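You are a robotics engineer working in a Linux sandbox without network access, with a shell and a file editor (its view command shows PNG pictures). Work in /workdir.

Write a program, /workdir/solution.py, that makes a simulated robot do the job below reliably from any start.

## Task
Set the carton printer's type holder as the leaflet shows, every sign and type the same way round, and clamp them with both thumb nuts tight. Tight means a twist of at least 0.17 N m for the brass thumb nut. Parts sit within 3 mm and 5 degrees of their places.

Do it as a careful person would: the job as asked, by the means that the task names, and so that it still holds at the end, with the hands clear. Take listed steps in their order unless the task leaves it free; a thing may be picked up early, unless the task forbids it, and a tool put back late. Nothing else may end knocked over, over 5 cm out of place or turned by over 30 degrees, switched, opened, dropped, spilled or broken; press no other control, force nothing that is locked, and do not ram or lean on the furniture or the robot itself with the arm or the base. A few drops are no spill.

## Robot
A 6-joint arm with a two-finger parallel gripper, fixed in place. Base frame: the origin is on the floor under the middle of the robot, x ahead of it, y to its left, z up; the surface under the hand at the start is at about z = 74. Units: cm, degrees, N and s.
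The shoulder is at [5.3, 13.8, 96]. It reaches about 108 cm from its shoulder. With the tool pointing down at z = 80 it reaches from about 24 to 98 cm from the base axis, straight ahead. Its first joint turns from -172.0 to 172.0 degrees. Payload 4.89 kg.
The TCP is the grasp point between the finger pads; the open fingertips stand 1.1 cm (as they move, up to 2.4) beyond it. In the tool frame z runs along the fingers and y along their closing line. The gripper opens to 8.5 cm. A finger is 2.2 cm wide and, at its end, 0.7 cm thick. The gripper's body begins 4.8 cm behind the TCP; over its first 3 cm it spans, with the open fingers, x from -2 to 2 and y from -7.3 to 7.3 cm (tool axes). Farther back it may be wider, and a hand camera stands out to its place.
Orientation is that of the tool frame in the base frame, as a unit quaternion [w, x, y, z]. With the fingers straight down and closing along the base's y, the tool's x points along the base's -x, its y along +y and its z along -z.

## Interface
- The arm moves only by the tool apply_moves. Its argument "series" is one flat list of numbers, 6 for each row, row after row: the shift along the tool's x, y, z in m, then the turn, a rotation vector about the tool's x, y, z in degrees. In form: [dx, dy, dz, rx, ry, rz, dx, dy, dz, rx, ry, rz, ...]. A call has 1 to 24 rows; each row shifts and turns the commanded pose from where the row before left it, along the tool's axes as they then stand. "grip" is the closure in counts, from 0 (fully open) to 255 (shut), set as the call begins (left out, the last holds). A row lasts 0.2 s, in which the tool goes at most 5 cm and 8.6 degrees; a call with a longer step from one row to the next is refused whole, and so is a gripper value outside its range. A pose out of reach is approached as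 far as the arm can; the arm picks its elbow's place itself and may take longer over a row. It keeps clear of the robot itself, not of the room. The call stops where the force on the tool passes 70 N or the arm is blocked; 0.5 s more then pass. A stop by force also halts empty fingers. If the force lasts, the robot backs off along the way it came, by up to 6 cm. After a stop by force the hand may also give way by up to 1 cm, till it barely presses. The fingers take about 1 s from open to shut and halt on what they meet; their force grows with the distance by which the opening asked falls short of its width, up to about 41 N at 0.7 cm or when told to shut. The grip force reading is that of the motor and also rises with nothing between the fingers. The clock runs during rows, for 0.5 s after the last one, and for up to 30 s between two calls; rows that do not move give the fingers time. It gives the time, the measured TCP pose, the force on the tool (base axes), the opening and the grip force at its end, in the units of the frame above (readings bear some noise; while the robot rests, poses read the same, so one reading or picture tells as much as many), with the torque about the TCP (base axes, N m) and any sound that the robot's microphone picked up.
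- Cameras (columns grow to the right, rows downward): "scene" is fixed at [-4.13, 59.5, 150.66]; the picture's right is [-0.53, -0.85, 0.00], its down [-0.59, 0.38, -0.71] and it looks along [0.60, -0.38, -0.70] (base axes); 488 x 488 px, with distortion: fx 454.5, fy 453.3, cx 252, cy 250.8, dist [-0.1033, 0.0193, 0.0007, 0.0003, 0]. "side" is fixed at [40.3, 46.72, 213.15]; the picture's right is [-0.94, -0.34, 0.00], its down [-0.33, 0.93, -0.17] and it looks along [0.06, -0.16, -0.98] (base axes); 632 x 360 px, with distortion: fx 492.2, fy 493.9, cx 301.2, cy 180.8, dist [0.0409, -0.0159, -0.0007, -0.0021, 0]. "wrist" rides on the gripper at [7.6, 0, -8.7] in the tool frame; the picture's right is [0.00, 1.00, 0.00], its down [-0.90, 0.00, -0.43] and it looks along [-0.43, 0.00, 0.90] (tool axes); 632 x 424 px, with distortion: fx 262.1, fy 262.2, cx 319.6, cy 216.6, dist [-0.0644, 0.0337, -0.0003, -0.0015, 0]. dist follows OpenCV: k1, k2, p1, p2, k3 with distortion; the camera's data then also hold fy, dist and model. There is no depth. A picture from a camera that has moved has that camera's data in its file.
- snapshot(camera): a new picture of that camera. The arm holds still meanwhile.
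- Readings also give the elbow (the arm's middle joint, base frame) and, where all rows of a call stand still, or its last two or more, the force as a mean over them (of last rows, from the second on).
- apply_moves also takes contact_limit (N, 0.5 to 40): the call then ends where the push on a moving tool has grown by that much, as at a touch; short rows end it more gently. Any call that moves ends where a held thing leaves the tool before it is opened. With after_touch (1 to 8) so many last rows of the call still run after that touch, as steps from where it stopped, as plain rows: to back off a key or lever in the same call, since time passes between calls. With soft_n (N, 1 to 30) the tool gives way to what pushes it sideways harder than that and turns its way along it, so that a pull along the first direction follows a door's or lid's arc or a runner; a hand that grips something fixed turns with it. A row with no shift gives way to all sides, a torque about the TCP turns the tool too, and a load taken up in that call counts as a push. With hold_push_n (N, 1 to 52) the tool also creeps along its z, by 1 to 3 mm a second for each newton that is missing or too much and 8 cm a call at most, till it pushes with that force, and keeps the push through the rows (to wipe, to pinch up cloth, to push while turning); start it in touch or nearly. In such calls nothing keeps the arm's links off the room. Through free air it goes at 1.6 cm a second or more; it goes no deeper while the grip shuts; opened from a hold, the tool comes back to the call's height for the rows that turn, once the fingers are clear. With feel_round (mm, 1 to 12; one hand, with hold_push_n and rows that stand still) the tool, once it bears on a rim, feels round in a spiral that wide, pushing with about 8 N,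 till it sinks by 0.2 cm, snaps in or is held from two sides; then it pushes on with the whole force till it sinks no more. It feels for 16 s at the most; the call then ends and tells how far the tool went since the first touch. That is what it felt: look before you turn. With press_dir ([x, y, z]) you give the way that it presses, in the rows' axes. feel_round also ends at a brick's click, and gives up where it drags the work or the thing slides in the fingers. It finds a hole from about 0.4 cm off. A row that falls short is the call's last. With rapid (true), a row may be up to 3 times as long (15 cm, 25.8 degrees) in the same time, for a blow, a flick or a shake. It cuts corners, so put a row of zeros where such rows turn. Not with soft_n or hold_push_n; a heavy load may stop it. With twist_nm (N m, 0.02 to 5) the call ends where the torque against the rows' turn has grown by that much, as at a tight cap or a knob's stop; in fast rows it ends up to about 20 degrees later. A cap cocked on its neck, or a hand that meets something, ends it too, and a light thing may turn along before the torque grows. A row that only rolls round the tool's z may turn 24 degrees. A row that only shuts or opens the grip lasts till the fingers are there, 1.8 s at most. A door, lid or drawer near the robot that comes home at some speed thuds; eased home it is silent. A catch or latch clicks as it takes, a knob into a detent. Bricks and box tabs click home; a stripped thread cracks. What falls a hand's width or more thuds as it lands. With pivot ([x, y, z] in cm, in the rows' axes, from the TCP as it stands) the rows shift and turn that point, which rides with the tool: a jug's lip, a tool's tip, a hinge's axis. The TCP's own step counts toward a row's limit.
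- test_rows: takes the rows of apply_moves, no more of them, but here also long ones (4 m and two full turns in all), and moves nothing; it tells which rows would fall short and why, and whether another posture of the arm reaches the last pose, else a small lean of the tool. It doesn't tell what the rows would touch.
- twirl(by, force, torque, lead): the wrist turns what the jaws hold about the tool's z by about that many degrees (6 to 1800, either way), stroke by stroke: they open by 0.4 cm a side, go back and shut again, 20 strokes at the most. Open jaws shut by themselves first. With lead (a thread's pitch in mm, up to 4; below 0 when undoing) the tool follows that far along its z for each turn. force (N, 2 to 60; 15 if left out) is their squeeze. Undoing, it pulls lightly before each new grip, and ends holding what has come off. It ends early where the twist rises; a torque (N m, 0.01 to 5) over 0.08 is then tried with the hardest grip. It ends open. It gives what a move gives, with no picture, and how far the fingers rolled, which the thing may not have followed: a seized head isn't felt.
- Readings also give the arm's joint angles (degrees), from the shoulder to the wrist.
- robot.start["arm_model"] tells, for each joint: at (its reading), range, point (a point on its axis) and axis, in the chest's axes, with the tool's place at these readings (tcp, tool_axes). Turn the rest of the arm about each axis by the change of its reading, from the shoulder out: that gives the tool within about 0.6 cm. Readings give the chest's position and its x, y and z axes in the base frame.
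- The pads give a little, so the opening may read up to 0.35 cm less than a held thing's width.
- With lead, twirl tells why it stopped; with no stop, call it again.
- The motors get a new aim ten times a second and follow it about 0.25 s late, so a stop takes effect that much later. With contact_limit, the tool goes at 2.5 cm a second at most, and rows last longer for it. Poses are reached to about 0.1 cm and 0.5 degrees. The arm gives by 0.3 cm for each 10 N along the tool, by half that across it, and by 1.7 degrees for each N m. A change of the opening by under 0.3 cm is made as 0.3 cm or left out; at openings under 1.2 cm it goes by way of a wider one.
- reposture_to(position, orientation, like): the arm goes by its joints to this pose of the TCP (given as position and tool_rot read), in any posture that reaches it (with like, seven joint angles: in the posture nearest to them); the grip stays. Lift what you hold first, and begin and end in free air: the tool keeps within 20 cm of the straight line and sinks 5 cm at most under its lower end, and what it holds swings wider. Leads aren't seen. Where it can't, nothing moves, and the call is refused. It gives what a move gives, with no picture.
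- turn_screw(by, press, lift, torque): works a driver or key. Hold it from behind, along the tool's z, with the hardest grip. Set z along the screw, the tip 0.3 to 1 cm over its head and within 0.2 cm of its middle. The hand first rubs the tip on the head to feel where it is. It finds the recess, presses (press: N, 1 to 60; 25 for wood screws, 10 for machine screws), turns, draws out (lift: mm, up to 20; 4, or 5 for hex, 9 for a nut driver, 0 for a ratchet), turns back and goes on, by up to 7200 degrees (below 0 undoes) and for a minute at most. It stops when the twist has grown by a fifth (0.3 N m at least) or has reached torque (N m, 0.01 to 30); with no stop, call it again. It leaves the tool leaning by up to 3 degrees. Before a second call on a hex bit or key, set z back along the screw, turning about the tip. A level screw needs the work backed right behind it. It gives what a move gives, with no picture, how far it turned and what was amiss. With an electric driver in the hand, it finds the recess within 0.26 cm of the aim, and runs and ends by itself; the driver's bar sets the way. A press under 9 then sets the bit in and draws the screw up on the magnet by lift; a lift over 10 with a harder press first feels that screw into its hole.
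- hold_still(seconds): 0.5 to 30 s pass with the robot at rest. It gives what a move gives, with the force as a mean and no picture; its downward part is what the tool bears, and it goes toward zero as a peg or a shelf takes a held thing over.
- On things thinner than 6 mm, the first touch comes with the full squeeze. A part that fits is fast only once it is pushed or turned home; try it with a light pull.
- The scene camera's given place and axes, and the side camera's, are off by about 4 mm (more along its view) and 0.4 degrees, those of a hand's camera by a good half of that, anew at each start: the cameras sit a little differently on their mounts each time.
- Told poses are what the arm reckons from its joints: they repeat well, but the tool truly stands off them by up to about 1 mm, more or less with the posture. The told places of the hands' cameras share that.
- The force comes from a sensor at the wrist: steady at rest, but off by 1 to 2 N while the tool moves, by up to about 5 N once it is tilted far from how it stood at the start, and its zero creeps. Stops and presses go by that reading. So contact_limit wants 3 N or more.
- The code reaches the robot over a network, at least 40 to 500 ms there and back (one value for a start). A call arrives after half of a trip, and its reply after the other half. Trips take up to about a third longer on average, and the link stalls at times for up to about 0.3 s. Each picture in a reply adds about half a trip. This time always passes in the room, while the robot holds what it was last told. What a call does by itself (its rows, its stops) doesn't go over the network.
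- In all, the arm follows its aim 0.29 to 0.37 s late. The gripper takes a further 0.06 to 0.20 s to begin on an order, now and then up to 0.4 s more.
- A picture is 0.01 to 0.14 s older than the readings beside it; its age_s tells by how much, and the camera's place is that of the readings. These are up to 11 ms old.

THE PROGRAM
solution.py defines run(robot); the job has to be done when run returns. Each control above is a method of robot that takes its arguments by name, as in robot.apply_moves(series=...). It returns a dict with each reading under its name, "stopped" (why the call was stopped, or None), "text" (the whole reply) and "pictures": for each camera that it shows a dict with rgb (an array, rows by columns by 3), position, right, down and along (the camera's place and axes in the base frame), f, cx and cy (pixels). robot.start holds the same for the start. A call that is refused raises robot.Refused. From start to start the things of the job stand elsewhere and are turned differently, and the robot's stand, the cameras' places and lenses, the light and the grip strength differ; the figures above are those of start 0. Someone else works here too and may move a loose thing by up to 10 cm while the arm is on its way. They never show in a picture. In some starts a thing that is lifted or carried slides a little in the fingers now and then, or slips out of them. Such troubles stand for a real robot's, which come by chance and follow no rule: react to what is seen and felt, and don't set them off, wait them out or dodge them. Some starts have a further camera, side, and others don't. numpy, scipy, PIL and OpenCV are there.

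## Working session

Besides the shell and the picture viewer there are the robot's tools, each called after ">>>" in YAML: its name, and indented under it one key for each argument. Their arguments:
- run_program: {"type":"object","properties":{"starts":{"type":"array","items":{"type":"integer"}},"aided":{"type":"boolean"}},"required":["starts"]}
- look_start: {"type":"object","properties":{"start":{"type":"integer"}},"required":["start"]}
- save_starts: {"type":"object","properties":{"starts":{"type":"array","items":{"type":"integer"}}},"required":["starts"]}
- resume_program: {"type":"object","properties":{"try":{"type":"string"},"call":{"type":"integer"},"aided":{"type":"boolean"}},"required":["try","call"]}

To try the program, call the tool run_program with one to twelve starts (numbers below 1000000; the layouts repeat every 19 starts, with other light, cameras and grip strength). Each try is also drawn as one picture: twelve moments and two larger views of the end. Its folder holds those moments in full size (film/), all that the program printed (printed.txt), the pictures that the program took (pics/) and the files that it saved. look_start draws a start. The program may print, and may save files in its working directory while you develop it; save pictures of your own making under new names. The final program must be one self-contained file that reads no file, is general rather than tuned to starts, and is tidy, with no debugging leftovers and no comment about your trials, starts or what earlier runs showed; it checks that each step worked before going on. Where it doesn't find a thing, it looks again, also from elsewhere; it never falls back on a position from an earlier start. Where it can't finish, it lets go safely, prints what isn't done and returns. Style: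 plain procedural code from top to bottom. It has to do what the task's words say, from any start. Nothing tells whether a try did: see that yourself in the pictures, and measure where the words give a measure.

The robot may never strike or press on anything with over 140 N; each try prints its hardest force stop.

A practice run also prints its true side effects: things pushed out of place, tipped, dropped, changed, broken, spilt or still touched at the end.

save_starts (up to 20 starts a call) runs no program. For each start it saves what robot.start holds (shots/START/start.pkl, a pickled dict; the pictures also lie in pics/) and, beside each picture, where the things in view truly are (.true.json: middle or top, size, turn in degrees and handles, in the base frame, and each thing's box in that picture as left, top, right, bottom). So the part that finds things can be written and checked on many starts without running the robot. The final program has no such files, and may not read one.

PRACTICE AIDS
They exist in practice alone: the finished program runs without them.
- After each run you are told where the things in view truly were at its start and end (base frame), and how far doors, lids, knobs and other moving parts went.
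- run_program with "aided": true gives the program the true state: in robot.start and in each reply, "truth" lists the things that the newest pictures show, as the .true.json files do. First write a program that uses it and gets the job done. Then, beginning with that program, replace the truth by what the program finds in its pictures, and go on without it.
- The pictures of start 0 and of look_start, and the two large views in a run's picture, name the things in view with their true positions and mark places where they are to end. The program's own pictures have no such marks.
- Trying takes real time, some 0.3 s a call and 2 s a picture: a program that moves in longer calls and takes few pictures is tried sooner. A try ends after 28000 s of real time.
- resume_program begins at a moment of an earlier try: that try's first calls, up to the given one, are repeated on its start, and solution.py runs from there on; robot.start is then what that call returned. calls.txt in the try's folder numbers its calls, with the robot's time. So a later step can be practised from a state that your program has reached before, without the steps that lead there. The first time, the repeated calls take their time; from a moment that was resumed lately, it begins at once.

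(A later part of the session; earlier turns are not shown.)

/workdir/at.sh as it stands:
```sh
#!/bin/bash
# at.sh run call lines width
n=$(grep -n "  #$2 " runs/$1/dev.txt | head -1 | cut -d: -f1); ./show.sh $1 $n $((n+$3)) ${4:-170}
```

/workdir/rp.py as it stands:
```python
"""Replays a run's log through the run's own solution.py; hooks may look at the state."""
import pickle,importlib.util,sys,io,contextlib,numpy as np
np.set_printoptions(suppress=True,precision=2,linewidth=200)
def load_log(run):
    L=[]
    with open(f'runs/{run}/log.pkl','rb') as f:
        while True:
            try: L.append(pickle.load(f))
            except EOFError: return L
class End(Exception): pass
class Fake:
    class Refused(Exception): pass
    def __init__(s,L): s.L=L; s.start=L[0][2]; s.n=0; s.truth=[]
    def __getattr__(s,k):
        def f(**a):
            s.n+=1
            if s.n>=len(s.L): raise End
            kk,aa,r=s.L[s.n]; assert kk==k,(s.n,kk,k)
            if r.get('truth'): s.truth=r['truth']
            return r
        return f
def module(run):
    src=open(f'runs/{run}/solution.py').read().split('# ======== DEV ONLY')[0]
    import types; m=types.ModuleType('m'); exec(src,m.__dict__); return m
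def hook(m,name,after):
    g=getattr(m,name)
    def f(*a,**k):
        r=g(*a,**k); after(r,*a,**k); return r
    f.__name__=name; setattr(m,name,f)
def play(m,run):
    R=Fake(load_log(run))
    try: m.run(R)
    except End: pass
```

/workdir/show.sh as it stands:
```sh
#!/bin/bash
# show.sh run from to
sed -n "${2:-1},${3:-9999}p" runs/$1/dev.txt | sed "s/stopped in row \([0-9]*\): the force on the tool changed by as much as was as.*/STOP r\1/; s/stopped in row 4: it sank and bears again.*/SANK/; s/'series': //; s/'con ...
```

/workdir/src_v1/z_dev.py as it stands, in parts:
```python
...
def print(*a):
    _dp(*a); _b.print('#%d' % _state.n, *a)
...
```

>>> run_program:
  starts: [21,24,25,27,29,33]
  aided: true

```text
start 21: the program ran to its end; ended at 1230 s after 286 calls; force stops 0; side effects: none; picture: runs/019_start21/film.png
truly, at the start (base frame, cm): type holder middle [70.0, 34.3, 76.0], turned -46.0 degrees; arrows block middle [37.0, 41.0, 75.5], turned -84.0 degrees; glass block middle [50.3, 47.3, 75.5], turned -175.0 degrees; umbrella block middle [44.5, 62.6, 75.5], turned 54.0 degrees; letter ar type middle [96.7, 16.4, 75.5], turned 150.0 degrees; figure four type middle [94.9, 8.7, 75.5], turned 3.0 degrees; figure seven type middle [73.8, 3.6, 75.5], turned 132.0 degrees; letter ef type middle [45.2, 52.8, 75.5], turned 117.0 degrees; figure two type middle [52.9, 17.1, 75.5], turned -62.0 degrees; clamp bar middle [60.5, 26.7, 74.9], turned 126.0 degrees; brass thumb nut middle [89.5, 25.1, 74.7], turned 36.0 degrees; brass thumb nut middle [79.0, 14.5, 74.7], turned -67.0 degrees
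truly, at the end (base frame, cm): type holder middle [70.0, 34.3, 76.0], turned -46.0 degrees; arrows block middle [76.0, 32.6, 76.6], turned -46.0 degrees; glass block middle [72.3, 36.6, 76.6], turned -46.0 degrees; umbrella block middle [68.5, 40.4, 76.6], turned -46.0 degrees; letter ar type middle [71.8, 27.2, 76.6], turned -46.0 degrees; figure four type middle [69.6, 29.5, 76.6], turned -46.0 degrees; figure seven type middle [67.4, 31.8, 76.6], turned -46.0 degrees; letter ef type middle [65.2, 34.2, 76.6], turned -46.0 degrees; figure two type middle [63.0, 36.4, 76.6], turned -46.0 degrees; clamp bar middle [69.7, 34.0, 76.9], turned 134.0 degrees; brass thumb nut middle [77.7, 25.6, 77.4], turned -67.0 degrees; brass thumb nut middle [61.7, 42.4, 77.4], turned -109.0 degrees; leaflet middle [91.0, 43.9, 87.3], turned -46.0 degrees; letter tee type middle [70.0, 6.4, 75.5], turned -45.0 degrees
#183 R lay awkwardly and is taken afresh from a free place
#286 The holder is set and clamped.
#286 real time 1803

start 24: the program ran to its end; ended at 913 s after 271 calls; force stops 0; side effects: none; picture: runs/019_start24/film.png
truly, at the start (base frame, cm): type holder middle [66.2, 22.8, 76.0], turned -53.0 degrees; arrows block middle [46.3, 35.1, 75.5], turned -73.0 degrees; glass block middle [41.1, 27.0, 75.5], turned 16.0 degrees; umbrella block middle [50.3, 46.7, 75.5], turned 180.0 degrees; letter ar type middle [85.8, 6.2, 75.5], turned 102.0 degrees; figure four type middle [77.8, -7.1, 75.5], turned 24.0 degrees; figure seven type middle [73.7, -1.2, 75.5], turned 55.0 degrees; letter ef type middle [54.7, -1.2, 75.5], turned 35.0 degrees; figure two type middle [75.9, -16.3, 75.5], turned 63.0 degrees; clamp bar middle [59.1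, 12.7, 74.9], turned -43.0 degrees; brass thumb nut middle [46.2, 12.9, 74.7], turned -17.0 degrees; brass thumb nut middle [32.5, 23.4, 74.7], turned -113.0 degrees; leaflet middle [81.6, 42.2, 87.3], turned -45.0 degrees
truly, at the end (base frame, cm): type holder middle [66.2, 22.8, 76.0], turned -53.0 degrees; arrows block middle [72.0, 20.4, 76.6], turned -53.0 degrees; glass block middle [68.7, 24.7, 76.6], turned -53.0 degrees; umbrella block middle [65.5, 29.0, 76.6], turned -52.0 degrees; letter ar type middle [67.1, 15.4, 76.6], turned -53.0 degrees; figure four type middle [65.2, 18.1, 76.6], turned -53.0 degrees; figure seven type middle [63.3, 20.6, 76.6], turned -53.0 degrees; letter ef type middle [61.3, 23.2, 76.6], turned -53.0 degrees; figure two type middle [59.5, 25.7, 76.6], turned -53.0 degrees; clamp bar middle [65.9, 22.5, 76.9], turned -53.0 degrees; brass thumb nut middle [58.9, 31.8, 77.4], turned 137.0 degrees; brass thumb nut middle [72.8, 13.3, 77.4], turned 47.0 degrees; leaflet middle [81.6, 42.2, 87.3], turned -45.0 degrees; letter tee type middle [70.0, -7.8, 75.5], turned -45.0 degrees
#271 The holder is set and clamped.
#271 real time 1359

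start 25: the program ran to its end; ended at 833 s after 469 calls; force stops 0; side effects: none; picture: runs/019_start25/film.png
truly, at the start (base frame, cm): type holder middle [57.6, 36.4, 76.0], turned -45.0 degrees; arrows block middle [36.7, 44.0, 75.5], turned 52.0 degrees; glass block middle [45.4, 51.0, 75.5], turned 29.0 degrees; umbrella block middle [36.7, 64.6, 75.5], turned -176.0 degrees; letter ar type middle [80.8, 13.1, 75.5], turned 120.0 degrees; figure four type middle [76.8, 3.8, 75.5], turned 83.0 degrees; figure seven type middle [71.4, 21.6, 75.5], turned 8.0 degrees; letter ef type middle [19.8, 54.4, 75.5], turned -167.0 degrees; figure two type middle [55.5, 16.5, 75.5], turned -63.0 degrees; clamp bar middle [32.1, 36.9, 74.9], turned -43.0 degrees; brass thumb nut middle [33.2, 54.8, 74.7], turned -155.0 degrees; brass thumb nut middle [48.1, 27.7, 74.7], turned -145.0 degrees; leaflet middle [66.1, 54.9, 87.3], turned -48.0 degrees; letter tee type middle [59.4, 9.9, 75.5], turned -45.0 degrees
truly, at the end (base frame, cm): type holder middle [57.6, 36.4, 76.0], turned -45.0 degrees; arrows block middle [36.7, 44.0, 75.5], turned 52.0 degrees; glass block middle [49.5, 48.3, 76.5], turned -1.0 degrees; umbrella block middle [36.7, 64.6, 75.5], turned -176.0 degrees; letter ar type middle [80.8, 13.1, 75.5], turned 120.0 degrees; figure four type middle [76.8, 3.8, 75.5], turned 83.0 degrees; figure seven type middle [71.4, 21.6, 75.5], turned 8.0 degrees; letter ef type middle [19.8, 54.4, 75.5], turned -167.0 degrees; figure two type middle [55.5, 16.5, 75.5], turned -63.0 degrees; clamp bar middle [32.1, 36.9, 74.9], turned -43.0 degrees; brass thumb nut middle [33.2, 54.8, 74.7], turned -155.0 degrees; brass thumb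 nut middle [48.1, 27.7, 74.7], turned -145.0 degrees; leaflet middle [66.1, 54.9, 87.3], turned -48.0 degrees; letter tee type middle [59.4, 9.9, 75.5], turned -45.0 degrees
 was
#76 glass is not where it was
#76 no steady sight of the next part
#83 glass is not where it was
#89 glass is not where it was
#95 glass is not where it was
#101 glass is not where it was
#107 glass is not where it was
#113 glass is not where it was
#119 glass is not where it was
#125 glass is not where it was
#125 no steady sight of the next part
#132 glass is not where it was
#138 glass is not where it was
#144 glass is not where it was
#150 glass is not where it was
#156 glass is not where it was
#162 glass is not where it was
#168 glass is not where it was
#174 glass is not where it was
#174 no steady sight of the next part
#181 glass is not where it was
#187 glass is not where it was
#193 glass is not where it was
#199 glass is not where it was
#205 glass is not where it was
#211 glass is not where it was
#217 glass is not where it was
#223 glass is not where it was
#223 no steady sight of the next part
#230 glass is not where it was
#236 glass is not where it was
#242 glass is not where it was
#248 glass is not where it was
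#254 glass is not where it was
#260 glass is not where it was
#266 glass is not where it was
#272 glass is not where it was
#272 no steady sight of the next part
#279 glass is not where it was
#285 glass is not where it was
#291 glass is not where it was
#297 glass is not where it was
#303 glass is not where it was
#309 glass is not where it was
#315 glass is not where it was
#321 glass is not where it was
#321 no steady sight of the next part
#328 glass is not where it was
#334 glass is not where it was
#340 glass is not where it was
#346 glass is not where it was
#352 glass is not where it was
#358 glass is not where it was
#364 glass is not where it was
#370 glass is not where it was
#370 no steady sight of the next part
#377 glass is not where it was
#383 glass is not where it was
#389 glass is not where it was
#395 glass is not where it was
#401 glass is not where it was
#407 glass is not where it was
#413 glass is not where it was
#419 glass is not where it was
#419 no steady sight of the next part
#426 glass is not where it was
#432 glass is not where it was
#438 glass is not where it was
#444 glass is not where it was
#450 glass is not where it was
#456 glass is not where it was
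#462 glass is not where it was
#468 glass is not where it was
#468 no steady sight of the next part
#469 Giving up: a step failed 10 times over
#469 Not done: umbrella, glass, arrows, 2, F, 7, 4, R, bar, one nut, other nut
#469 real time 1285

start 27: the program ran to its end; ended at 1015 s after 312 calls; force stops 0; side effects: none; picture: runs/019_start27/film.png
truly, at the start (base frame, cm): type holder middle [65.9, 36.4, 76.0], turned -44.0 degrees; arrows block middle [44.2, 54.3, 75.5], turned 167.0 degrees; glass block middle [55.8, 52.1, 75.5], turned -48.0 degrees; umbrella block middle [38.1, 31.6, 75.5], turned 26.0 degrees; letter ar type middle [76.1, 16.3, 75.5], turned -80.0 degrees; figure four type middle [92.2, 31.5, 75.5], turned -40.0 degrees; figure seven type middle [80.0, 24.5, 75.5], turned 14.0 degrees; letter ef type middle [50.5, 20.1, 75.5], turned -105.0 degrees; figure two type middle [43.5, 25.0, 75.5], turned 153.0 degrees; clamp bar middle [52.3, 31.6, 74.9], turned -52.0 degrees; brass thumb nut middle [29.9, 40.1, 74.7], turned -114.0 degrees; brass thumb nut middle [68.3, 16.9, 74.7], turned -22.0 degrees; letter tee type middle [66.5, 9.9, 75.5], turned -45.0 degrees
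truly, at the end (base frame, cm): type holder middle [65.9, 36.4, 76.0], turned -44.0 degrees; arrows block middle [72.0, 35.1, 76.6], turned -43.0 degrees; glass block middle [68.1, 38.7, 76.6], turned -44.0 degrees; umbrella block middle [64.2, 42.5, 76.6], turned -44.0 degrees; letter ar type middle [68.0, 29.5, 76.6], turned -44.0 degrees; figure four type middle [65.7, 31.6, 76.6], turned -44.0 degrees; figure seven type middle [63.4, 33.8, 76.6], turned -43.0 degrees; letter ef type middle [61.1, 36.0, 76.6], turned -44.0 degrees; figure two type middle [58.8, 38.2, 76.6], turned -44.0 degrees; clamp bar middle [65.6, 36.2, 76.9], turned -43.0 degrees; brass thumb nut middle [74.0, 28.1, 77.4], turned 9.0 degrees; brass thumb nut middle [57.2, 44.1, 77.4], turned -65.0 degrees; leaflet middle [75.9, 57.9, 87.3], turned -50.0 degrees; letter tee type middle [66.5, 9.9, 75.5], turned -45.0 degrees
#22 the fingers met something on their way down to glass
#55 glass lay awkwardly and is taken afresh from a free place
#215 4 lay awkwardly and is taken afresh from a free place
#278 DEV slid one nut 2.67 -> 2.98 [([29.9, 40.1, 74.7], -114.0, 0), ([57.1, 44.1, 79.8], -28.0, 0)]
#312 The holder is set and clamped.
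#312 real time 1459

start 29: the program ran to its end; ended at 768 s after 255 calls; force stops 0; side effects: none; picture: runs/019_start29/film.png
truly, at the start (base frame, cm): type holder middle [53.5, 30.6, 76.0], turned -43.0 degrees; arrows block middle [45.0, 49.0, 75.5], turned 48.0 degrees; glass block middle [26.6, 44.7, 75.5], turned -172.0 degrees; umbrella block middle [28.9, 21.0, 75.5], turned -54.0 degrees; letter ar type middle [71.8, 5.7, 75.5], turned 149.0 degrees; figure four type middle [82.3, -3.6, 75.5], turned -159.0 degrees; figure seven type middle [62.8, 4.8, 75.5], turned 26.0 degrees; letter ef type middle [31.2, 35.9, 75.5], turned 112.0 degrees; figure two type middle [87.6, 16.8, 75.5], turned -121.0 degrees; clamp bar middle [46.7, 14.4, 74.9], turned 112.0 degrees; brass thumb nut middle [38.9, 6.2, 74.7], turned -83.0 degrees; brass thumb nut middle [65.1, 10.5, 74.7], turned -113.0 degrees
truly, at the end (base frame, cm): type holder middle [53.5, 30.6, 76.0], turned -43.0 degrees; arrows block middle [59.6, 29.3, 76.6], turned -43.0 degrees; glass block middle [55.6, 32.9, 76.6], turned -43.0 degrees; umbrella block middle [51.6, 36.6, 76.6], turned -43.0 degrees; letter ar type middle [55.7, 23.7, 76.6], turned -43.0 degrees; figure four type middle [53.5, 25.8, 76.6], turned -43.0 degrees; figure seven type middle [51.0, 27.9, 76.6], turned -43.0 degrees; letter ef type middle [48.7, 30.1, 76.6], turned -43.0 degrees; figure two type middle [46.4, 32.2, 76.6], turned -42.0 degrees; clamp bar middle [53.3, 30.3, 76.9], turned 138.0 degrees; brass thumb nut middle [61.7, 22.4, 77.4], turned -131.0 degrees; brass thumb nut middle [44.7, 38.1, 77.4], turned -152.0 degrees; leaflet middle [71.9, 44.4, 87.3], turned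 -41.0 degrees; letter tee type middle [55.9, -0.7, 75.5], turned -45.0 degrees
#255 The holder is set and clamped.
#255 real time 1131

start 33: the program ran to its end; ended at 881 s after 274 calls; force stops 0; side effects: none; picture: runs/019_start33/film.png
truly, at the start (base frame, cm): type holder middle [63.5, 31.7, 76.0], turned -51.0 degrees; arrows block middle [28.8, 34.9, 75.5], turned 26.0 degrees; glass block middle [39.7, 48.4, 75.5], turned -4.0 degrees; umbrella block middle [44.6, 60.3, 75.5], turned 132.0 degrees; letter ar type middle [92.4, 17.6, 75.5], turned -99.0 degrees; figure four type middle [82.6, 22.4, 75.5], turned -59.0 degrees; figure seven type middle [43.3, 19.9, 75.5], turned 165.0 degrees; letter ef type middle [34.6, 28.9, 75.5], turned -42.0 degrees; figure two type middle [55.2, 6.4, 75.5], turned -36.0 degrees; clamp bar middle [52.6, 24.2, 74.9], turned -37.0 degrees; brass thumb nut middle [53.6, 49.7, 74.7], turned 131.0 degrees; brass thumb nut middle [41.3, 39.6, 74.7], turned 105.0 degrees; letter tee type middle [62.9, 6.4, 75.5], turned -45.0 degrees
truly, at the end (base frame, cm): type holder middle [63.5, 31.7, 76.0], turned -51.0 degrees; arrows block middle [69.4, 29.6, 76.6], turned -51.0 degrees; glass block middle [66.0, 33.8, 76.6], turned -50.0 degrees; umbrella block middle [62.5, 38.0, 76.6], turned -51.0 degrees; letter ar type middle [64.7, 24.5, 76.6], turned -51.0 degrees; figure four type middle [62.8, 27.0, 76.6], turned -51.0 degrees; figure seven type middle [60.6, 29.5, 76.6], turned -51.0 degrees; letter ef type middle [58.7, 31.9, 76.6], turned -51.0 degrees; figure two type middle [56.6, 34.4, 76.6], turned -51.0 degrees; clamp bar middle [63.2, 31.5, 76.9], turned -51.0 degrees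; brass thumb nut middle [55.9, 40.5, 77.4], turned -64.0 degrees; brass thumb nut middle [70.5, 22.5, 77.4], turned -19.0 degrees; leaflet middle [77.2, 54.5, 87.3], turned -34.0 degrees; letter tee type middle [62.9, 6.4, 75.5], turned -45.0 degrees
#25 DEV slid arrows 3.35 -> 3.90 [([69.4, 29.6, 80.3], -51.0, 0)]
#91 DEV slid 4 3.45 -> 3.75 [([62.8, 27.0, 80.4], -51.0, 0)]
#231 DEV slid one nut 2.80 -> 3.03 [([55.8, 40.5, 79.7], -38.0, 1), ([41.3, 39.6, 74.7], 105.0, 0)]
#248 other nut slipped out of the fingers
#274 The holder is set and clamped.
#274 real time 1395
```

```bash
cd /workdir && head -5 runs/019_start25/printed.txt; ./show.sh 019_start25 1 60 200; echo; ./at.sh 019_start27 15 45 200
```

```text
#26 glass slipped out of the fingers
#34 glass is not where it was
#40 glass is not where it was
#46 glass is not where it was
#52 glass is not where it was
   #1 2s {2} -> [ 42.46  31.6  107.01] h-179.9 gap 8.53 F[-0.4, -0.3, -0.2]  
   #2 4s {7} -> [ 61.23  40.69 105.12] h-135.0 gap 8.53 F[-0.5, -0.5, 0.6]  
   #3 snap
   #4 9s {13} -> [59.77 33.95 86.53] h134.9 gap 8.53 F[0.2, 0.1, 0.7]  
   #5 snap
   #6 13s {13} -> [59.79 38.28 86.55] h-135.2 gap 8.53 F[-0.9, -0.4, -0.2]  
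   #7 snap
   #8 17s {13} -> [55.52 38.28 86.49] h-45.0 gap 8.53 F[-0.1, 0.0, 0.3]  
   #9 snap
 calibrate [ 7.78 -0.   -8.54] [-0.3   0.2   0.12] [57.54 36.35 74.  ] y-45.1 l0.0 leaflet [-5.94  9.8   0.04] y-2.9 l0.0
   #10 22s {13} -> [ 80.15  27.69 103.13] h-135.1 gap 8.53 F[-0.1, 0.2, 0.5]  
   #11 snap
 take_stock R [80.73 13.06 74.  ] y120.2 l0.0; 4 [76.73  3.75 74.  ] y82.4 l0.0; 7 [71.32 21.56 74.  ] y7.5 l0.0
   #12 28s {7} -> [ 64.53  12.24 103.1 ] h-135.1 gap 8.53 F[0.3, -0.1, 0.2]  
   #13 snap
 take_stock T [59.4   9.88 74.  ] y-44.9 l0.0; 7 [71.36 21.55 74.  ] y7.9 l0.0; bar [32.21 36.87 74.  ] y136.8 l0.0; 2 [55.45 16.42 74.  ] y-63.6 l0.0; R [80.79 13.04 74.  ] y119.2 l0.0; one nut [47.9
   #14 35s {13} -> [ 33.44  43.46 103.11] h-135.2 gap 8.53 F[0.3, -0.6, 0.5]  
   #15 snap
 take_stock other nut [33.28 54.83 74.  ] y0.0 l0.0; glass [45.37 50.91 74.  ] y29.1 l0.0; bar [32.1  36.82 74.  ] y136.8 l0.0; 2 [55.4  16.36 74.  ] y-63.6 l0.0; F [19.78 54.32 74.  ] y-166.3 l0.0; a
   #16 40s {7} -> [ 49.09  58.96 103.08] h-135.2 gap 8.53 F[0.1, -0.4, 0.2]  
   #17 snap
 take_stock other nut [33.14 54.74 74.  ] y0.0 l0.0; umbrella [36.72 64.47 74.  ] y-175.9 l0.0; arrows [36.68 44.   74.  ] y51.8 l0.0; glass [45.36 50.94 74.  ] y29.2 l0.0
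   #18 45s {1, 'grip': 75} -> [ 49.08  58.95 103.1 ] h-135.2 gap 6.03 F[-0.2, -0.4, 0.4]  
   #19 47s {7} -> [45.34 50.93 84.03] h-150.8 gap 6.03 F[0.2, 0.4, 0.5]  
   #20 snap
 take_stock other nut [33.27 54.8  74.  ] y0.0 l0.0; glass [45.35 51.01 74.  ] y29.1 l0.0
 approach glass turn 180 tilt 0 open 6.0 score 0.60 [45.35 51.01 74.  ] y29.1 l0.0 true [([45.4, 51.0, 75.5], 29.0, 0)]
   #21 50s {2} -> [45.33 51.01 81.72] h-150.7 gap 6.03 F[-0.2, -0.5, 0.7]  
   #22 53s {10, cl: 6} -> [45.34 51.01 77.38] h-150.7 gap 6.03 F[-0.2, 0.3, 0.3]  
   #23 55s {1, 'grip': 255} -> [45.35 51.   77.4 ] h-150.7 gap 4.40 F[-0.2, 0.2, 0.5]  
   #24 snap
 measure_load [-0.01  0.01  3.4 ] y-179.9 l0.0 q0.93 true [([45.4, 51.0, 75.5], 29.0, 0)]
   #25 57s {3} -> [45.3  50.98 82.71] h-150.7 gap 4.40 F[-0.5, 0.5, -0.4]  
   #26 59s {11} -> [54.22 43.36 82.67] h163.6 gap 0.43 F[-0.2, 0.1, 0.3] stopped in row 7: the held thing left the tool; the commanded pose is  
glass slipped out of the fingers
   #27 60s {2} -> [54.25 43.38 86.06] h163.7 gap 0.00 F[-0.1, -0.3, 0.1]  
   #28 63s {9} -> [64.11 41.9  91.17] h-135.1 gap 0.00 F[-0.4, -0.3, 0.6]  
   #29 snap
   #30 66s {6} -> [52.77 53.24 91.17] h-135.1 gap 0.00 F[0.6, -0.4, 0.9]  
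   #31 snap
 relocate glass [49.25 48.52 75.01] y-8.3 l0.0 true [([49.5, 48.3, 76.5], -1.0, 18)]
   #32 68s {1, 'grip': 63} -> [52.79 53.21 91.17] h-135.1 gap 6.44 F[0.2, -0.3, 1.0]  
   #33 70s {6} -> [49.25 48.49 85.05] h-98.0 gap 6.44 F[0.6, -0.2, 0.4]  
   #34 snap
 take_stock arrows [36.73 44.03 74.  ] y51.6 l0.0
glass is not where it was
   #35 74s {6} -> [59.09 47.   91.13] h-135.2 gap 6.44 F[-0.5, -0.1, 0.2]  
   #36 snap
   #37 77s {6} -> [47.83 58.46 91.13] h-135.0 gap 6.44 F[0.2, -0.9, 0.6]  
   #38 snap
 relocate glass [49.21 48.55 74.88] y-4.8 l0.0 true [([49.5, 48.3, 76.5], -1.0, 18)]
   #39 81s {7} -> [49.18 48.48 84.92] h-94.8 gap 6.44 F[-0.8, 0.3, 0.4]  
   #40 snap
 take_stock arrows [36.68 44.03 74.  ] y51.6 l0.0
glass is not where it was
   #41 85s {7} -> [59.09 47.01 91.13] h-135.0 gap 6.44 F[-0.3, 0.1, 0.6]  
   #42 snap
   #43 88s {6} -> [47.79 58.4  91.13] h-135.0 gap 6.44 F[0.2, -0.7, 0.3]  
   #44 snap
 relocate glass [49.26 48.55 74.93] y-4.5 l0.0 true [([49.5, 48.3, 76.5], -1.0, 18)]

   #15 snap
 take_stock F [50.45 19.93 74.  ] y-104.7 l0.0; bar [52.31 31.4  74.  ] y127.5 l0.0; one nut [68.19 16.7  74.  ] y0.0 l0.0; glass [55.84 51.93 74.  ] y-48.5 l0.0; arrows [44.31 54.18 74.  ] y166.2 l0.
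   #16 45s {7} -> [ 56.98  58.79 103.1 ] h-133.9 gap 8.51 F[0.2, -0.2, 0.1]  
   #17 snap
 take_stock glass [55.78 52.02 74.  ] y-48.3 l0.0; arrows [44.26 54.24 74.  ] y166.3 l0.0; 7 [79.87 24.22 74.  ] y13.0 l0.0; bar [52.21 31.46 74.  ] y127.4 l0.0
   #18 51s {1, 'grip': 75} -> [ 56.98  58.78 103.12] h-133.9 gap 6.05 F[0.0, -0.2, 0.2]  
   #19 54s {12} -> [55.83 52.01 84.07] h-48.5 gap 6.05 F[0.3, 0.3, 0.5]  
   #20 snap
 take_stock glass [55.81 52.1  74.  ] y-48.6 l0.0
 approach glass turn 0 tilt 0 open 6.0 score 0.60 [55.81 52.1  74.  ] y-48.6 l0.0 true [([55.8, 52.1, 75.5], -48.0, 0)]
   #21 58s {2} -> [55.77 52.13 81.73] h-48.5 gap 6.05 F[0.0, -0.4, 0.4]  
   #22 60s {10, cl: 6} -> [55.87 52.19 78.77] h-48.5 gap 6.05 F[-0.5, -0.2, 2.1] STOP r9
the fingers met something on their way down to glass
   #23 62s {2} -> [55.81 52.12 81.63] h-48.4 gap 6.05 F[0.0, -0.1, 0.1]  
   #24 63s {3} -> [55.86 52.2  85.94] h-48.4 gap 6.05 F[0.3, -0.3, 0.3]  
   #25 67s {12} -> [65.73 50.81 91.04] h-133.9 gap 6.05 F[-0.2, 0.3, 0.4]  
   #26 snap
   #27 70s {6} -> [54.23 61.99 91.04] h-133.9 gap 6.05 F[0.3, -0.6, -0.4]  
   #28 snap
 relocate glass [59.83 55.68 74.  ] y-48.3 l0.0 true [([59.8, 55.7, 75.5], -48.0, 0)]
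   #29 74s {9} -> [44.29 54.35 83.93] h166.3 gap 6.05 F[0.0, 0.3, 0.5]  
   #30 snap
 take_stock arrows [44.25 54.29 74.  ] y166.2 l0.0
 approach arrows turn 0 tilt 0 open 6.0 score 0.60 [44.25 54.29 74.  ] y166.2 l0.0 true [([44.2, 54.3, 75.5], 167.0, 0)]
   #31 77s {2} -> [44.25 54.25 81.68] h165.8 gap 6.05 F[-0.3, -0.3, 0.1]  
   #32 80s {10, cl: 6} -> [44.23 54.26 77.33] h165.8 gap 6.05 F[-0.3, -0.3, 0.4]  
   #33 83s {1, 'grip': 255} -> [44.23 54.26 77.36] h165.8 gap 4.39 F[-0.2, -0.1, 0.2]  
   #34 snap
 measure_load [0.   0.01 3.36] y0.0 l0.0 q1.00 true [([44.2, 54.3, 75.5], 166.0, 0)]
   #35 85s {3} -> [44.25 54.25 82.62] h165.8 gap 4.39 F[-0.1, 0.0, -0.8]  
   #36 90s {20} -> [71.94 34.84 82.64] h-44.3 gap 4.39 F[-0.1, 0.3, -0.6]  
   #37 snap
 measure_load [0.   0.01 3.34] y0.0 l0.0 q0.97 true [([71.9, 34.9, 80.8], -44.0, 0)]
 follow_holder [-0.02  0.01  0.  ] y0.0 l0.0 q0.99
   #38 93s {2} -> [71.99 35.04 82.61] h-43.8 gap 4.39 F[-0.1, -0.1, -0.1]  
   #39 95s {8, cl: 5} -> [71.99 35.01 79.2 ] h-43.8 gap 4.39 F[0.6, -0.1, -0.5]  
   #40 snap
 measure_load [0.   0.01 3.35] y-0.0 l0.0 q0.98 true [([72.0, 35.0, 77.3], -43.0, 0)]
 follow_holder [-0.08 -0.02  0.  ] y-0.1 l0.0 q0.91
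 underside_height 1.85
   #41 100s {12, cl: 5} -> [72.   35.   78.51] h-43.8 gap 4.39 F[0.2, -0.1, 1.0] STOP r12
 underside_height 1.16
 underside_height 1.16
   #42 101s {1, 'grip': 99} -> [72.   35.   78.51] h-43.8 gap 5.20 F[0.3, -0.4, 0.3]  
   #43 102s {2} -> [72.   35.04 81.71] h-43.8 gap 5.20 F[0.0, 0.1, 0.0]  
   #44 104s {2} -> [72.02 34.99 84.94] h-43.8 gap 5.20 F[0.1, -0.1, -0.4]  
```

View /workdir/runs/019_start25/film.png

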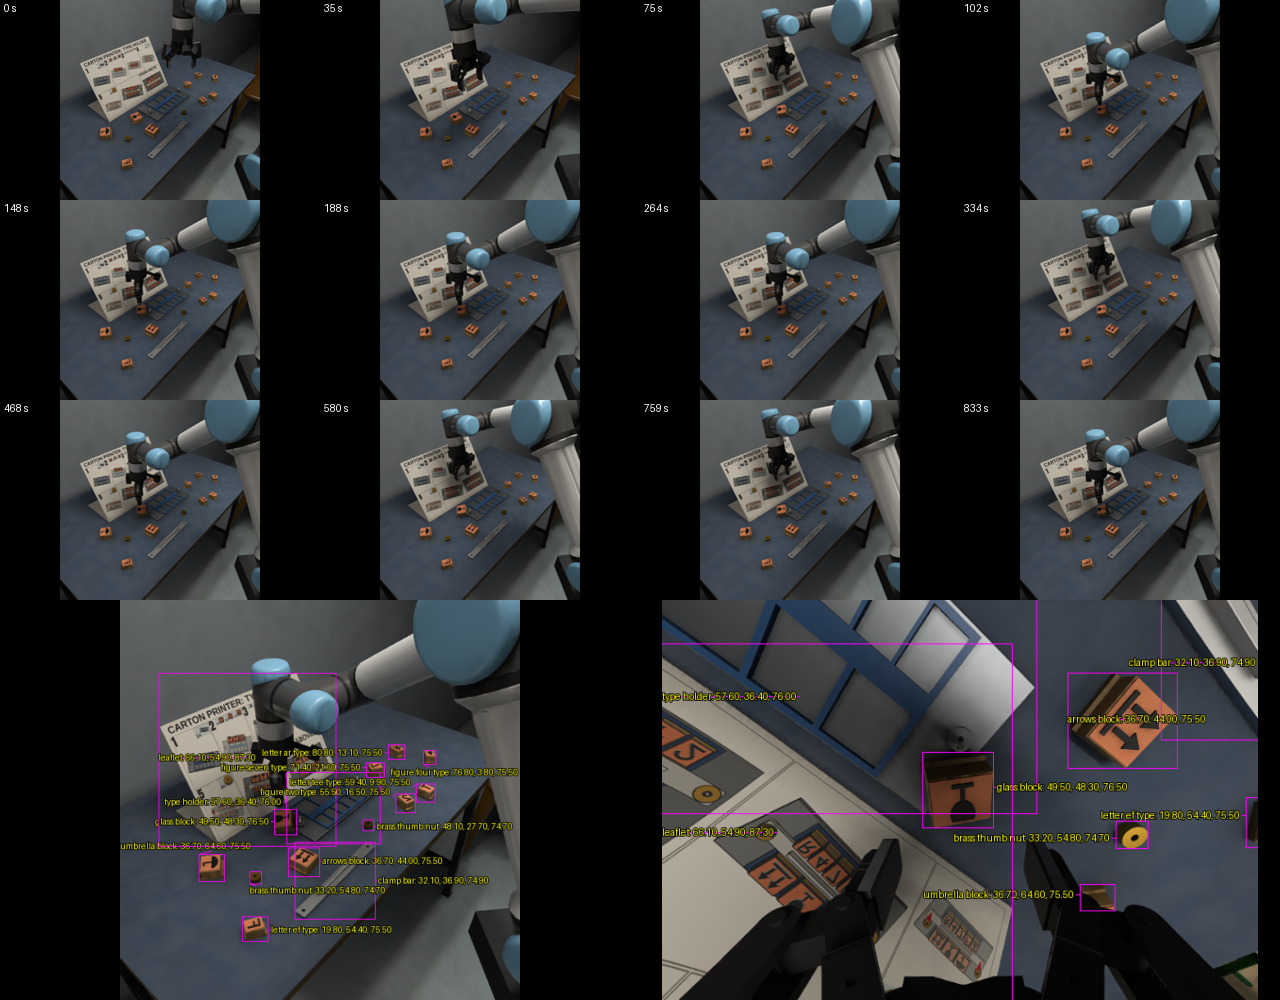

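```bash
cd /workdir && for r in 21 24 27 29 33; do echo == $r; grep -B3 -A1 "twirl" runs/019_start$r/dev.txt | grep -v "^--" | grep "twirl\|underside" | sed "s/{'by': 1800, 'lead': 1.0, 'torque': 0.32}//" | cut -c1-170; done; python - <<'E'
import rp
L=rp.load_log('019_start24')
for k,a,r in L:
    if k=='twirl': last=r
print({k:v for k,v in last.items() if k not in('truth','pictures','text')}); print(last['text'][:1200])
E
```

```text
== 21
 underside_height 3.32
   #252 599s twirl  -> [61.69 42.42 79.93] h52.7 gap 3.76 F[0.1, -0.1, 0.3]  1160.0
   #253 662s twirl  -> [61.65 42.33 79.71] h52.5 gap 3.72 F[0.4, -0.4, 0.0]  900.0
   #254 723s twirl  -> [61.73 42.4  79.65] h37.7 gap 3.64 F[0.1, -0.1, -0.1]  316.0
   #255 796s twirl  -> [61.67 42.39 79.57] h150.2 gap 3.76 F[0.0, -0.2, 0.0]  578.0
   #256 860s twirl  -> [61.73 42.36 79.44] h146.6 gap 3.72 F[-0.1, -0.4, 0.1]  509.0
 underside_height 3.21
   #279 965s twirl  -> [77.72 25.64 79.73] h33.8 gap 3.72 F[0.4, 0.0, 0.5]  1000.0
   #280 1027s twirl  -> [77.69 25.63 79.65] h33.8 gap 3.72 F[0.3, -0.1, 0.0]  900.0
   #281 1089s twirl  -> [77.76 25.65 79.54] h43.5 gap 3.76 F[-0.2, -0.3, 0.0]  489.0
   #282 1149s twirl  -> [77.77 25.56 79.51] h132.2 gap 3.76 F[0.0, 0.0, 0.8]  418.0
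   #283 1225s twirl  -> [77.72 25.65 79.43] h129.0 gap 3.72 F[-0.1, -0.7, -0.1]  688.0
== 24
 underside_height 3.34
   #247 572s twirl  -> [58.87 31.83 79.54] h46.7 gap 3.75 F[0.0, -0.5, 0.3]  1160.0
   #248 636s twirl  -> [58.89 31.8  79.27] h46.3 gap 3.75 F[-0.3, -1.1, 0.3]  900.0
   #249 709s twirl  -> [58.91 31.77 79.3 ] h-60.8 gap 3.63 F[-0.1, -0.5, -0.5] the twist at the wrist rose to the torque asked for 461.0
 underside_height 3.22
   #266 806s twirl  -> [72.84 13.3  79.97] h26.3 gap 3.75 F[-0.4, -0.8, -0.3]  1000.0
   #267 869s twirl  -> [72.87 13.26 79.83] h26.2 gap 3.75 F[-0.2, -0.7, -0.2]  900.0
   #268 906s twirl  -> [72.86 13.2  79.82] h88.5 gap 3.63 F[-0.3, -0.6, -0.8] the twist at the wrist rose to the torque asked for 297.0
== 27
 underside_height 3.31
   #287 684s twirl  -> [57.12 44.05 79.94] h56.2 gap 3.73 F[0.0, 0.2, -0.1]  1160.0
   #288 749s twirl  -> [57.17 44.08 79.71] h56.4 gap 3.73 F[0.0, -0.6, 0.4]  900.0
   #289 800s twirl  -> [57.19 44.1  79.66] h-24.0 gap 3.63 F[0.2, -0.4, 0.4] the twist at the wrist rose to the torque asked for 241.0
 underside_height 3.22
   #307 904s twirl  -> [73.99 28.07 79.85] h36.5 gap 3.75 F[-0.5, 0.3, 1.1]  1000.0
   #308 970s twirl  -> [74.02 28.12 79.69] h36.7 gap 3.73 F[-0.1, -0.4, 0.9]  900.0
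   #309 1009s twirl  -> [73.99 28.09 79.61] h139.8 gap 3.63 F[-0.6, -0.1, 0.2] the twist at the wrist rose to the torque asked for 302.0
== 29
 underside_height 3.32
   #231 482s twirl  -> [44.69 38.11 79.88] h57.4 gap 3.71 F[0.2, 0.6, -0.8]  1160.0
   #232 544s twirl  -> [44.7  38.17 79.75] h57.2 gap 3.71 F[-0.1, 0.4, -0.9]  900.0
   #233 570s twirl  -> [44.65 38.15 79.71] h161.4 gap 3.65 F[0.5, 0.4, -0.9] the twist at the wrist rose to the torque asked for 129.0
 underside_height 3.28
   #250 663s twirl  -> [61.74 22.4  79.85] h37.7 gap 3.77 F[-0.3, 0.5, -1.1]  1000.0
   #251 726s twirl  -> [61.74 22.43 79.6 ] h38.1 gap 3.77 F[0.2, 0.5, -0.1]  900.0
   #252 763s twirl  -> [61.76 22.45 79.58] h153.7 gap 3.71 F[0.1, 0.4, -0.7] the twist at the wrist rose to the torque asked for 285.0
== 33
 underside_height 3.05
   #237 514s twirl  -> [55.87 40.49 79.8 ] h59.3 gap 3.74 F[-0.5, 0.3, -0.2]  1150.0
   #238 578s twirl  -> [55.89 40.48 79.62] h59.6 gap 3.74 F[-0.1, 0.1, -0.3]  900.0
   #239 644s twirl  -> [55.89 40.53 79.61] h125.2 gap 3.67 F[-0.1, 0.2, -0.7] it turns too hard, or the strokes slip, at about 0.21 N m 613.0
 underside_height 3.01
   #269 762s twirl  -> [70.55 22.52 79.57] h39.8 gap 3.74 F[-0.2, 0.6, -0.2]  990.0
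   #270 826s twirl  -> [70.52 22.48 79.38] h40.2 gap 3.74 F[0.3, 0.0, -0.3]  900.0
   #271 876s twirl  -> [70.59 22.47 79.29] h159.1 gap 3.71 F[-0.1, 0.2, -0.4] it turns too hard, or the strokes slip, at about 0.29 N m 396.0
{'stopped': 'the twist at the wrist rose to the torque asked for', 'clock': 906.0, 'position': [72.86, 13.2, 79.82], 'tool_rot': [-0.002, 0.716, 0.698, -0.003], 'wrist_force': [-0.3, -0.6, -0.8], 'mean force': [-0.24, -0.63, -0.88], 'ft_torque': [0.08, -0.05, 0.01], 'finger_gap': 3.63, 'finger_force': 0.1, 'joint angles': [-0.1, 39.0, 0.0, 90.5, 129.1, 90.1, 91.3], 'elbow': [32.7, 0.6, 129.01], 'chest position': [0.01, 0.0, 96.0], 'chest axes': [[1.0, 0.0, 0.0], [0.0, 1.0, 0.0], [0.0, 0.0, 1.0]], 'fingers rolled': 297.0, 'strokes': 4}
clock: 906.0
position: [72.86, 13.2, 79.82]
tool_rot: [-0.002, 0.716, 0.698, -0.003]
wrist_force: [-0.3, -0.6, -0.8]
mean force: [-0.24, -0.63, -0.88]
ft_torque: [0.08, -0.05, 0.01]
finger_gap: 3.63
finger_force: 0.1
joint angles: [-0.1, 39.0, 0.0, 90.5, 129.1, 90.1, 91.3]
elbow: [32.7, 0.6, 129.01]
chest position: [0.01, 0.0, 96.0]
chest axes: [[1.0, 0.0, 0.0], [0.0, 1.0, 0.0], [0.0, 0.0, 1.0]]
fingers rolled: 297.0
strokes: 4
stopped: the twist at the wrist rose to the torque asked for
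```

```bash
cd /workdir && ./at.sh 019_start33 222 75 170; cat runs/019_start33/printed.txt | tail -5
```

```text
   #222 411s {7} -> [53.75 49.81 83.81] h120.2 gap 4.07 F[-0.7, -0.1, -0.4]  
   #223 snap
 take_stock other nut [41.32 39.6  74.  ] y0.0 l0.0; one nut [53.66 49.71 74.  ] y0.0 l0.0
 approach one nut turn 120 tilt 0 open 4.1 score 0.60 [53.66 49.71 74.  ] y0.0 l0.0 true [([53.6, 49.7, 74.7], 131.0, 0), ([41.3, 39.6, 74.7], 105.0, 0)]
   #224 413s {2} -> [53.76 49.68 81.79] h119.7 gap 4.07 F[-0.5, -0.2, -0.1]  
   #225 416s {11, cl: 6} -> [53.73 49.68 76.8 ] h119.7 gap 4.07 F[-0.4, -0.2, -0.2]  
   #226 418s {1, 'grip': 255} -> [53.73 49.68 76.8 ] h119.7 gap 2.45 F[-0.4, -0.4, 0.1]  
   #227 snap
 measure_load [0.04 0.   2.8 ] y-0.0 l0.0 q0.00 true [([53.7, 49.7, 74.7], 131.0, 0), ([41.3, 39.6, 74.7], 105.0, 0)]
   #228 420s {3} -> [53.7  49.67 82.17] h119.7 gap 2.45 F[0.0, -0.2, -0.9]  
   #229 426s {24} -> [55.82 40.52 82.12] h-51.2 gap 2.45 F[-0.2, 0.1, -0.3]  
   #230 427s {1} -> [55.83 40.53 82.13] h-51.2 gap 2.45 F[-0.7, -0.1, -0.3]  
   #231 snap
 measure_load [0.04 0.03 3.03] y-0.0 l0.0 q0.96 true [([55.8, 40.5, 79.7], -38.0, 1), ([41.3, 39.6, 74.7], 105.0, 0)]
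DEV slid one nut 2.80 -> 3.03 [([55.8, 40.5, 79.7], -38.0, 1), ([41.3, 39.6, 74.7], 105.0, 0)]
 follow_holder [-0.02 -0.02  0.  ] y-0.2 l0.0 q0.87
   #232 429s {2} -> [55.93 40.52 82.12] h-50.7 gap 2.45 F[-0.6, 0.4, -0.4]  
   #233 430s {3, cl: 5} -> [55.93 40.53 81.32] h-50.7 gap 2.45 F[0.1, -0.3, -0.1]  
   #234 snap
 measure_load [0.04 0.03 3.03] y-0.0 l0.0 q0.93 true [([55.9, 40.5, 78.9], -37.0, 1), ([41.3, 39.6, 74.7], 105.0, 0)]
 follow_holder [-0.03 -0.03  0.  ] y-0.1 l0.0 q0.63
 underside_height 4.29
   #235 434s {12, cl: 5} -> [55.88 40.52 80.43] h-50.7 gap 2.45 F[-0.5, -0.6, -0.6] STOP r12
   #236 446s {4, 'hold_push_n': 8, 'feel_round': 3} -> [55.76 40.61 80.08] h-51.1 gap 2.41 F[0.0, 0.6, 0.2] SANK
 underside_height 3.05
   #237 514s twirl {'by': 1800, 'lead': 1.0, 'torque': 0.32} -> [55.87 40.49 79.8 ] h59.3 gap 3.74 F[-0.5, 0.3, -0.2]  1150.0
   #238 578s twirl {'by': 1800, 'lead': 1.0, 'torque': 0.32} -> [55.89 40.48 79.62] h59.6 gap 3.74 F[-0.1, 0.1, -0.3]  900.0
   #239 644s twirl {'by': 1800, 'lead': 1.0, 'torque': 0.32} -> [55.89 40.53 79.61] h125.2 gap 3.67 F[-0.1, 0.2, -0.7] it turns too hard, or the strokes slip, at about 0.
   #240 645s {2} -> [55.85 40.53 81.71] h125.2 gap 3.67 F[0.0, -0.1, -0.7]  
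   #241 647s {1, 'grip': 133} -> [55.86 40.54 81.71] h125.2 gap 4.07 F[0.2, -0.2, -0.4]  
   #242 649s {5} -> [41.29 39.65 83.93] h119.6 gap 4.07 F[-0.1, 0.2, 0.0]  
   #243 snap
 take_stock other nut [41.39 39.41 74.  ] y0.0 l0.0
 approach other nut turn 120 tilt 0 open 4.1 score 0.60 [41.39 39.41 74.  ] y0.0 l0.0 true [([55.9, 40.5, 77.4], -64.0, 0), ([41.3, 39.6, 74.7], 105.0, 0)]
   #244 650s {2} -> [41.42 39.46 81.71] h119.6 gap 4.07 F[0.1, -0.2, -0.2]  
   #245 653s {11, cl: 6} -> [41.42 39.45 76.73] h119.6 gap 4.07 F[-0.1, -0.3, 0.0]  
   #246 655s {1, 'grip': 255} -> [41.42 39.45 76.73] h119.6 gap 2.41 F[-0.6, -0.4, 0.0]  
   #247 snap
 measure_load [0.15 0.01 2.73] y-0.0 l0.0 q0.00 true [([55.9, 40.5, 77.4], -64.0, 0), ([41.3, 39.6, 74.7], 105.0, 1)]
   #248 657s {3} -> [41.4  39.44 82.06] h119.6 gap 0.00 F[-0.1, 0.0, -0.5] stopped in row 3: the held thing left the tool; the commanded pose is  
other nut slipped out of the fingers
   #249 658s {2} -> [41.42 39.44 86.02] h119.6 gap 0.00 F[-0.4, 0.0, -0.7]  
   #250 662s {14} -> [51.13 37.02 91.12] h-140.6 gap 0.00 F[-0.3, -0.3, -0.5]  
   #251 snap
   #252 665s {6} -> [40.98 49.45 91.04] h-140.7 gap 0.00 F[-0.2, -0.1, -0.4]  
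   #253 snap
 relocate other nut [43.08 39.82 74.  ] y0.0 l0.0 true [([55.9, 40.5, 77.4], -64.0, 0), ([43.1, 39.7, 74.7], 97.0, 0)]
   #254 667s {1, 'grip': 133} -> [40.99 49.42 91.13] h-140.7 gap 4.07 F[0.0, 0.0, -0.2]  
   #255 669s {5} -> [43.04 39.83 84.05] h-140.1 gap 4.07 F[-0.1, 0.3, -0.5]  
   #256 snap
 take_stock other nut [43.17 39.81 74.  ] y0.0 l0.0
 approach other nut turn 220 tilt 0 open 4.1 score 0.60 [43.17 39.81 74.  ] y0.0 l0.0 true [([55.9, 40.5, 77.4], -64.0, 0), ([43.1, 39.7, 74.7], 97.0, 0)]
   #257 671s {2} -> [43.14 39.84 81.71] h-140.1 gap 4.07 F[-0.2, 0.2, -0.4]  
   #258 674s {11, cl: 6} -> [43.13 39.85 76.75] h-140.1 gap 4.07 F[-0.5, 0.1, 0.0]  
   #259 675s {1, 'grip': 255} -> [43.13 39.85 76.76] h-140.1 gap 2.48 F[-0.3, 0.0, 0.3]  
   #260 snap
 measure_load [0.06 0.02 2.76] y-0.0 l0.0 q0.91 true [([55.9, 40.5, 77.4], -64.0, 0), ([43.0, 39.8, 74.7], 97.0, 0)]
   #261 677s {3} -> [43.22 39.85 82.1 ] h-140.1 gap 2.48 F[0.0, 0.1, -0.7]  
   #262 680s {13} -> [70.59 22.43 82.08] h129.3 gap 2.48 F[-0.3, 0.2, -1.0]  
   #263 snap
 measure_load [0.06 0.03 2.78] y-0.0 l0.0 q0.89 true [([55.9, 40.5, 77.4], -64.0, 0), ([70.5, 22.5, 80.1], 7.0, 0)]
 follow_holder [0.   0.02 0.  ] y0.2 l0.0 q0.68
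   #264 682s {2} -> [70.58 22.45 82.08] h129.3 gap 2.48 F[-0.4, 0.3, -0.8]  
   #265 684s {4, cl: 5} -> [70.59 22.48 81.06] h129.3 gap 2.48 F[-0.3, -0.1, -0.2]  
   #266 snap
 measure_load [0.06 0.03 2.79] y-0.0 l0.0 q0.89 true [([55.9, 40.5, 77.4], -64.0, 0), ([70.5, 22.6, 79.0], 7.0, 0)]
 follow_holder [0.01 0.02 0.  ] y0.1 l0.0 q0.69
 underside_height 4.28
   #267 687s {11, cl: 5} -> [70.61 22.47 80.11] h129.3 gap 2.48 F[-0.6, -0.8, -0.4]  
   #268 697s {4, 'hold_push_n': 8, 'feel_round': 3} -> [70.49 22.55 79.8 ] h129.8 gap 2.45 F[0.4, 1.2, -0.3] SANK
 underside_height 3.01
   #269 762s twirl {'by': 1800, 'lead': 1.0, 'torque': 0.32} -> [70.55 22.52 79.57] h39.8 gap 3.74 F[-0.2, 0.6, -0.2]  990.0
   #270 826s twirl {'by': 1800, 'lead': 1.0, 'torque': 0.32} -> [70.52 22.48 79.38] h40.2 gap 3.74 F[0.3, 0.0, -0.3]  900.0
   #271 876s twirl {'by': 1800, 'lead': 1.0, 'torque': 0.32} -> [70.59 22.47 79.29] h159.1 gap 3.71 F[-0.1, 0.2, -0.4] it turns too hard, or the strokes slip, at about 0.
   #272 878s {2} -> [70.57 22.49 81.78] h159.1 gap 3.71 F[0.3, 0.0, -0.2]  
   #273 880s {9} -> [68.16 35.59 90.12] h-141.0 gap 3.71 F[0.1, 0.3, 0.2]  
#91 DEV slid 4 3.45 -> 3.75 [([62.8, 27.0, 80.4], -51.0, 0)]
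#231 DEV slid one nut 2.80 -> 3.03 [([55.8, 40.5, 79.7], -38.0, 1), ([41.3, 39.6, 74.7], 105.0, 0)]
#248 other nut slipped out of the fingers
#274 The holder is set and clamped.
#274 real time 1395
```

```bash
cd /workdir && python - <<'E'
import rp,numpy as np,glob
for run in ['019_start21','019_start33','019_start24','019_start27','019_start29']:
    L=rp.load_log(run)
    T=np.array([r['ft_torque'] for k,a,r in L if k=='apply_moves' and len(a['series'])==6 and not any(a['series'])])
    F=[r['finger_force'] for k,a,r in L if k=='apply_moves' and a.get('grip')==255 and r['finger_gap']>1]
    print(run,'torque mean',T.mean(0),'sd',T.std(0),'grip',np.round(F[:8],0), [round(r['finger_gap'],2) for k,a,r in L if k=='apply_moves' and a.get('grip')==255 and 2<r['finger_gap']<2.7])
    for k,a,r in L:
        if k=='twirl': print('   ',r['fingers rolled'],r['strokes'],r['ft_torque'],r['stopped'],[x for x in r if x not in ('stopped','clock','position','tool_rot','wrist_force','mean force','ft_torque','finger_gap','finger_force','joint angles','elbow','chest position','chest axes','fingers rolled','strokes','truth','text','pictures')])
    del L
E
ls runs/019_start21/pics | tail -5; grep -l "twist_nm" runs/*/solution.py
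```

```text
019_start21 torque mean [0.   0.01 0.01] sd [0.04 0.04 0.02] grip [29. 30. 29. 29. 30. 30. 30. 30.] [2.48, 2.41]
    1160.0 7 [0.0, 0.01, 0.03] None []
    900.0 6 [0.06, 0.05, 0.05] None []
    316.0 8 [0.01, 0.0, 0.03] None []
    578.0 7 [0.04, -0.01, 0.06] None []
    509.0 7 [0.06, -0.04, 0.03] None []
    1000.0 7 [0.01, 0.04, 0.06] None []
    900.0 6 [0.01, 0.05, 0.03] None []
    489.0 7 [0.06, -0.03, 0.04] None []
    418.0 6 [-0.01, 0.01, 0.04] None []
    688.0 8 [0.11, -0.01, 0.02] None []
019_start33 torque mean [ 0.02 -0.03  0.02] sd [0.04 0.04 0.02] grip [20. 20. 19. 20. 19. 20. 20. 20.] [2.45, 2.41, 2.48]
    1150.0 7 [-0.04, -0.07, 0.02] None []
    900.0 6 [-0.03, -0.01, 0.01] None []
    613.0 6 [-0.02, 0.0, 0.02] it turns too hard, or the strokes slip, at about 0.21 N m []
    990.0 7 [-0.09, -0.03, 0.01] None []
    900.0 6 [0.01, 0.05, 0.0] None []
    396.0 5 [-0.02, 0.0, 0.0] it turns too hard, or the strokes slip, at about 0.29 N m []
019_start24 torque mean [0.06 0.03 0.  ] sd [0.06 0.05 0.02] grip [27. 27. 26. 27. 28. 27. 26. 26.] [2.45, 2.48]
    1160.0 7 [0.07, 0.0, 0.01] None []
    900.0 6 [0.17, -0.05, 0.01] None []
    461.0 8 [0.07, -0.01, 0.01] the twist at the wrist rose to the torque asked for []
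    1000.0 7 [0.12, -0.05, 0.01] None []
    900.0 6 [0.09, -0.03, 0.01] None []
    297.0 4 [0.08, -0.05, 0.01] the twist at the wrist rose to the torque asked for []
019_start27 torque mean [ 0.    0.02 -0.  ] sd [0.05 0.04 0.01] grip [34. 34. 35. 35. 35. 34. 35. 34.] [2.44, 2.48]
    1160.0 7 [-0.03, 0.01, 0.0] None []
    900.0 6 [0.08, 0.0, 0.01] None []
    241.0 6 [0.03, 0.02, 0.0] the twist at the wrist rose to the torque asked for []
    1000.0 7 [-0.04, -0.06, 0.02] None []
    900.0 6 [0.04, -0.02, 0.02] None []
    302.0 4 [0.01, -0.09, 0.02] the twist at the wrist rose to the torque asked for []
019_start29 torque mean [-0.05  0.03  0.01] sd [0.04 0.03 0.01] grip [34. 34. 34. 35. 35. 35. 35. 35.] [2.44, 2.49]
    1160.0 7 [-0.1, 0.0, 0.01] None []
    900.0 6 [-0.07, -0.04, 0.01] None []
    129.0 3 [-0.07, 0.06, 0.0] the twist at the wrist rose to the torque asked for []
    1000.0 7 [-0.08, -0.06, 0.0] None []
    900.0 6 [-0.07, 0.02, 0.01] None []
    285.0 4 [-0.08, -0.01, 0.02] the twist at the wrist rose to the torque asked for []
320_wrist.png
323_wrist.json
323_wrist.png
339_wrist.json
339_wrist.png
```

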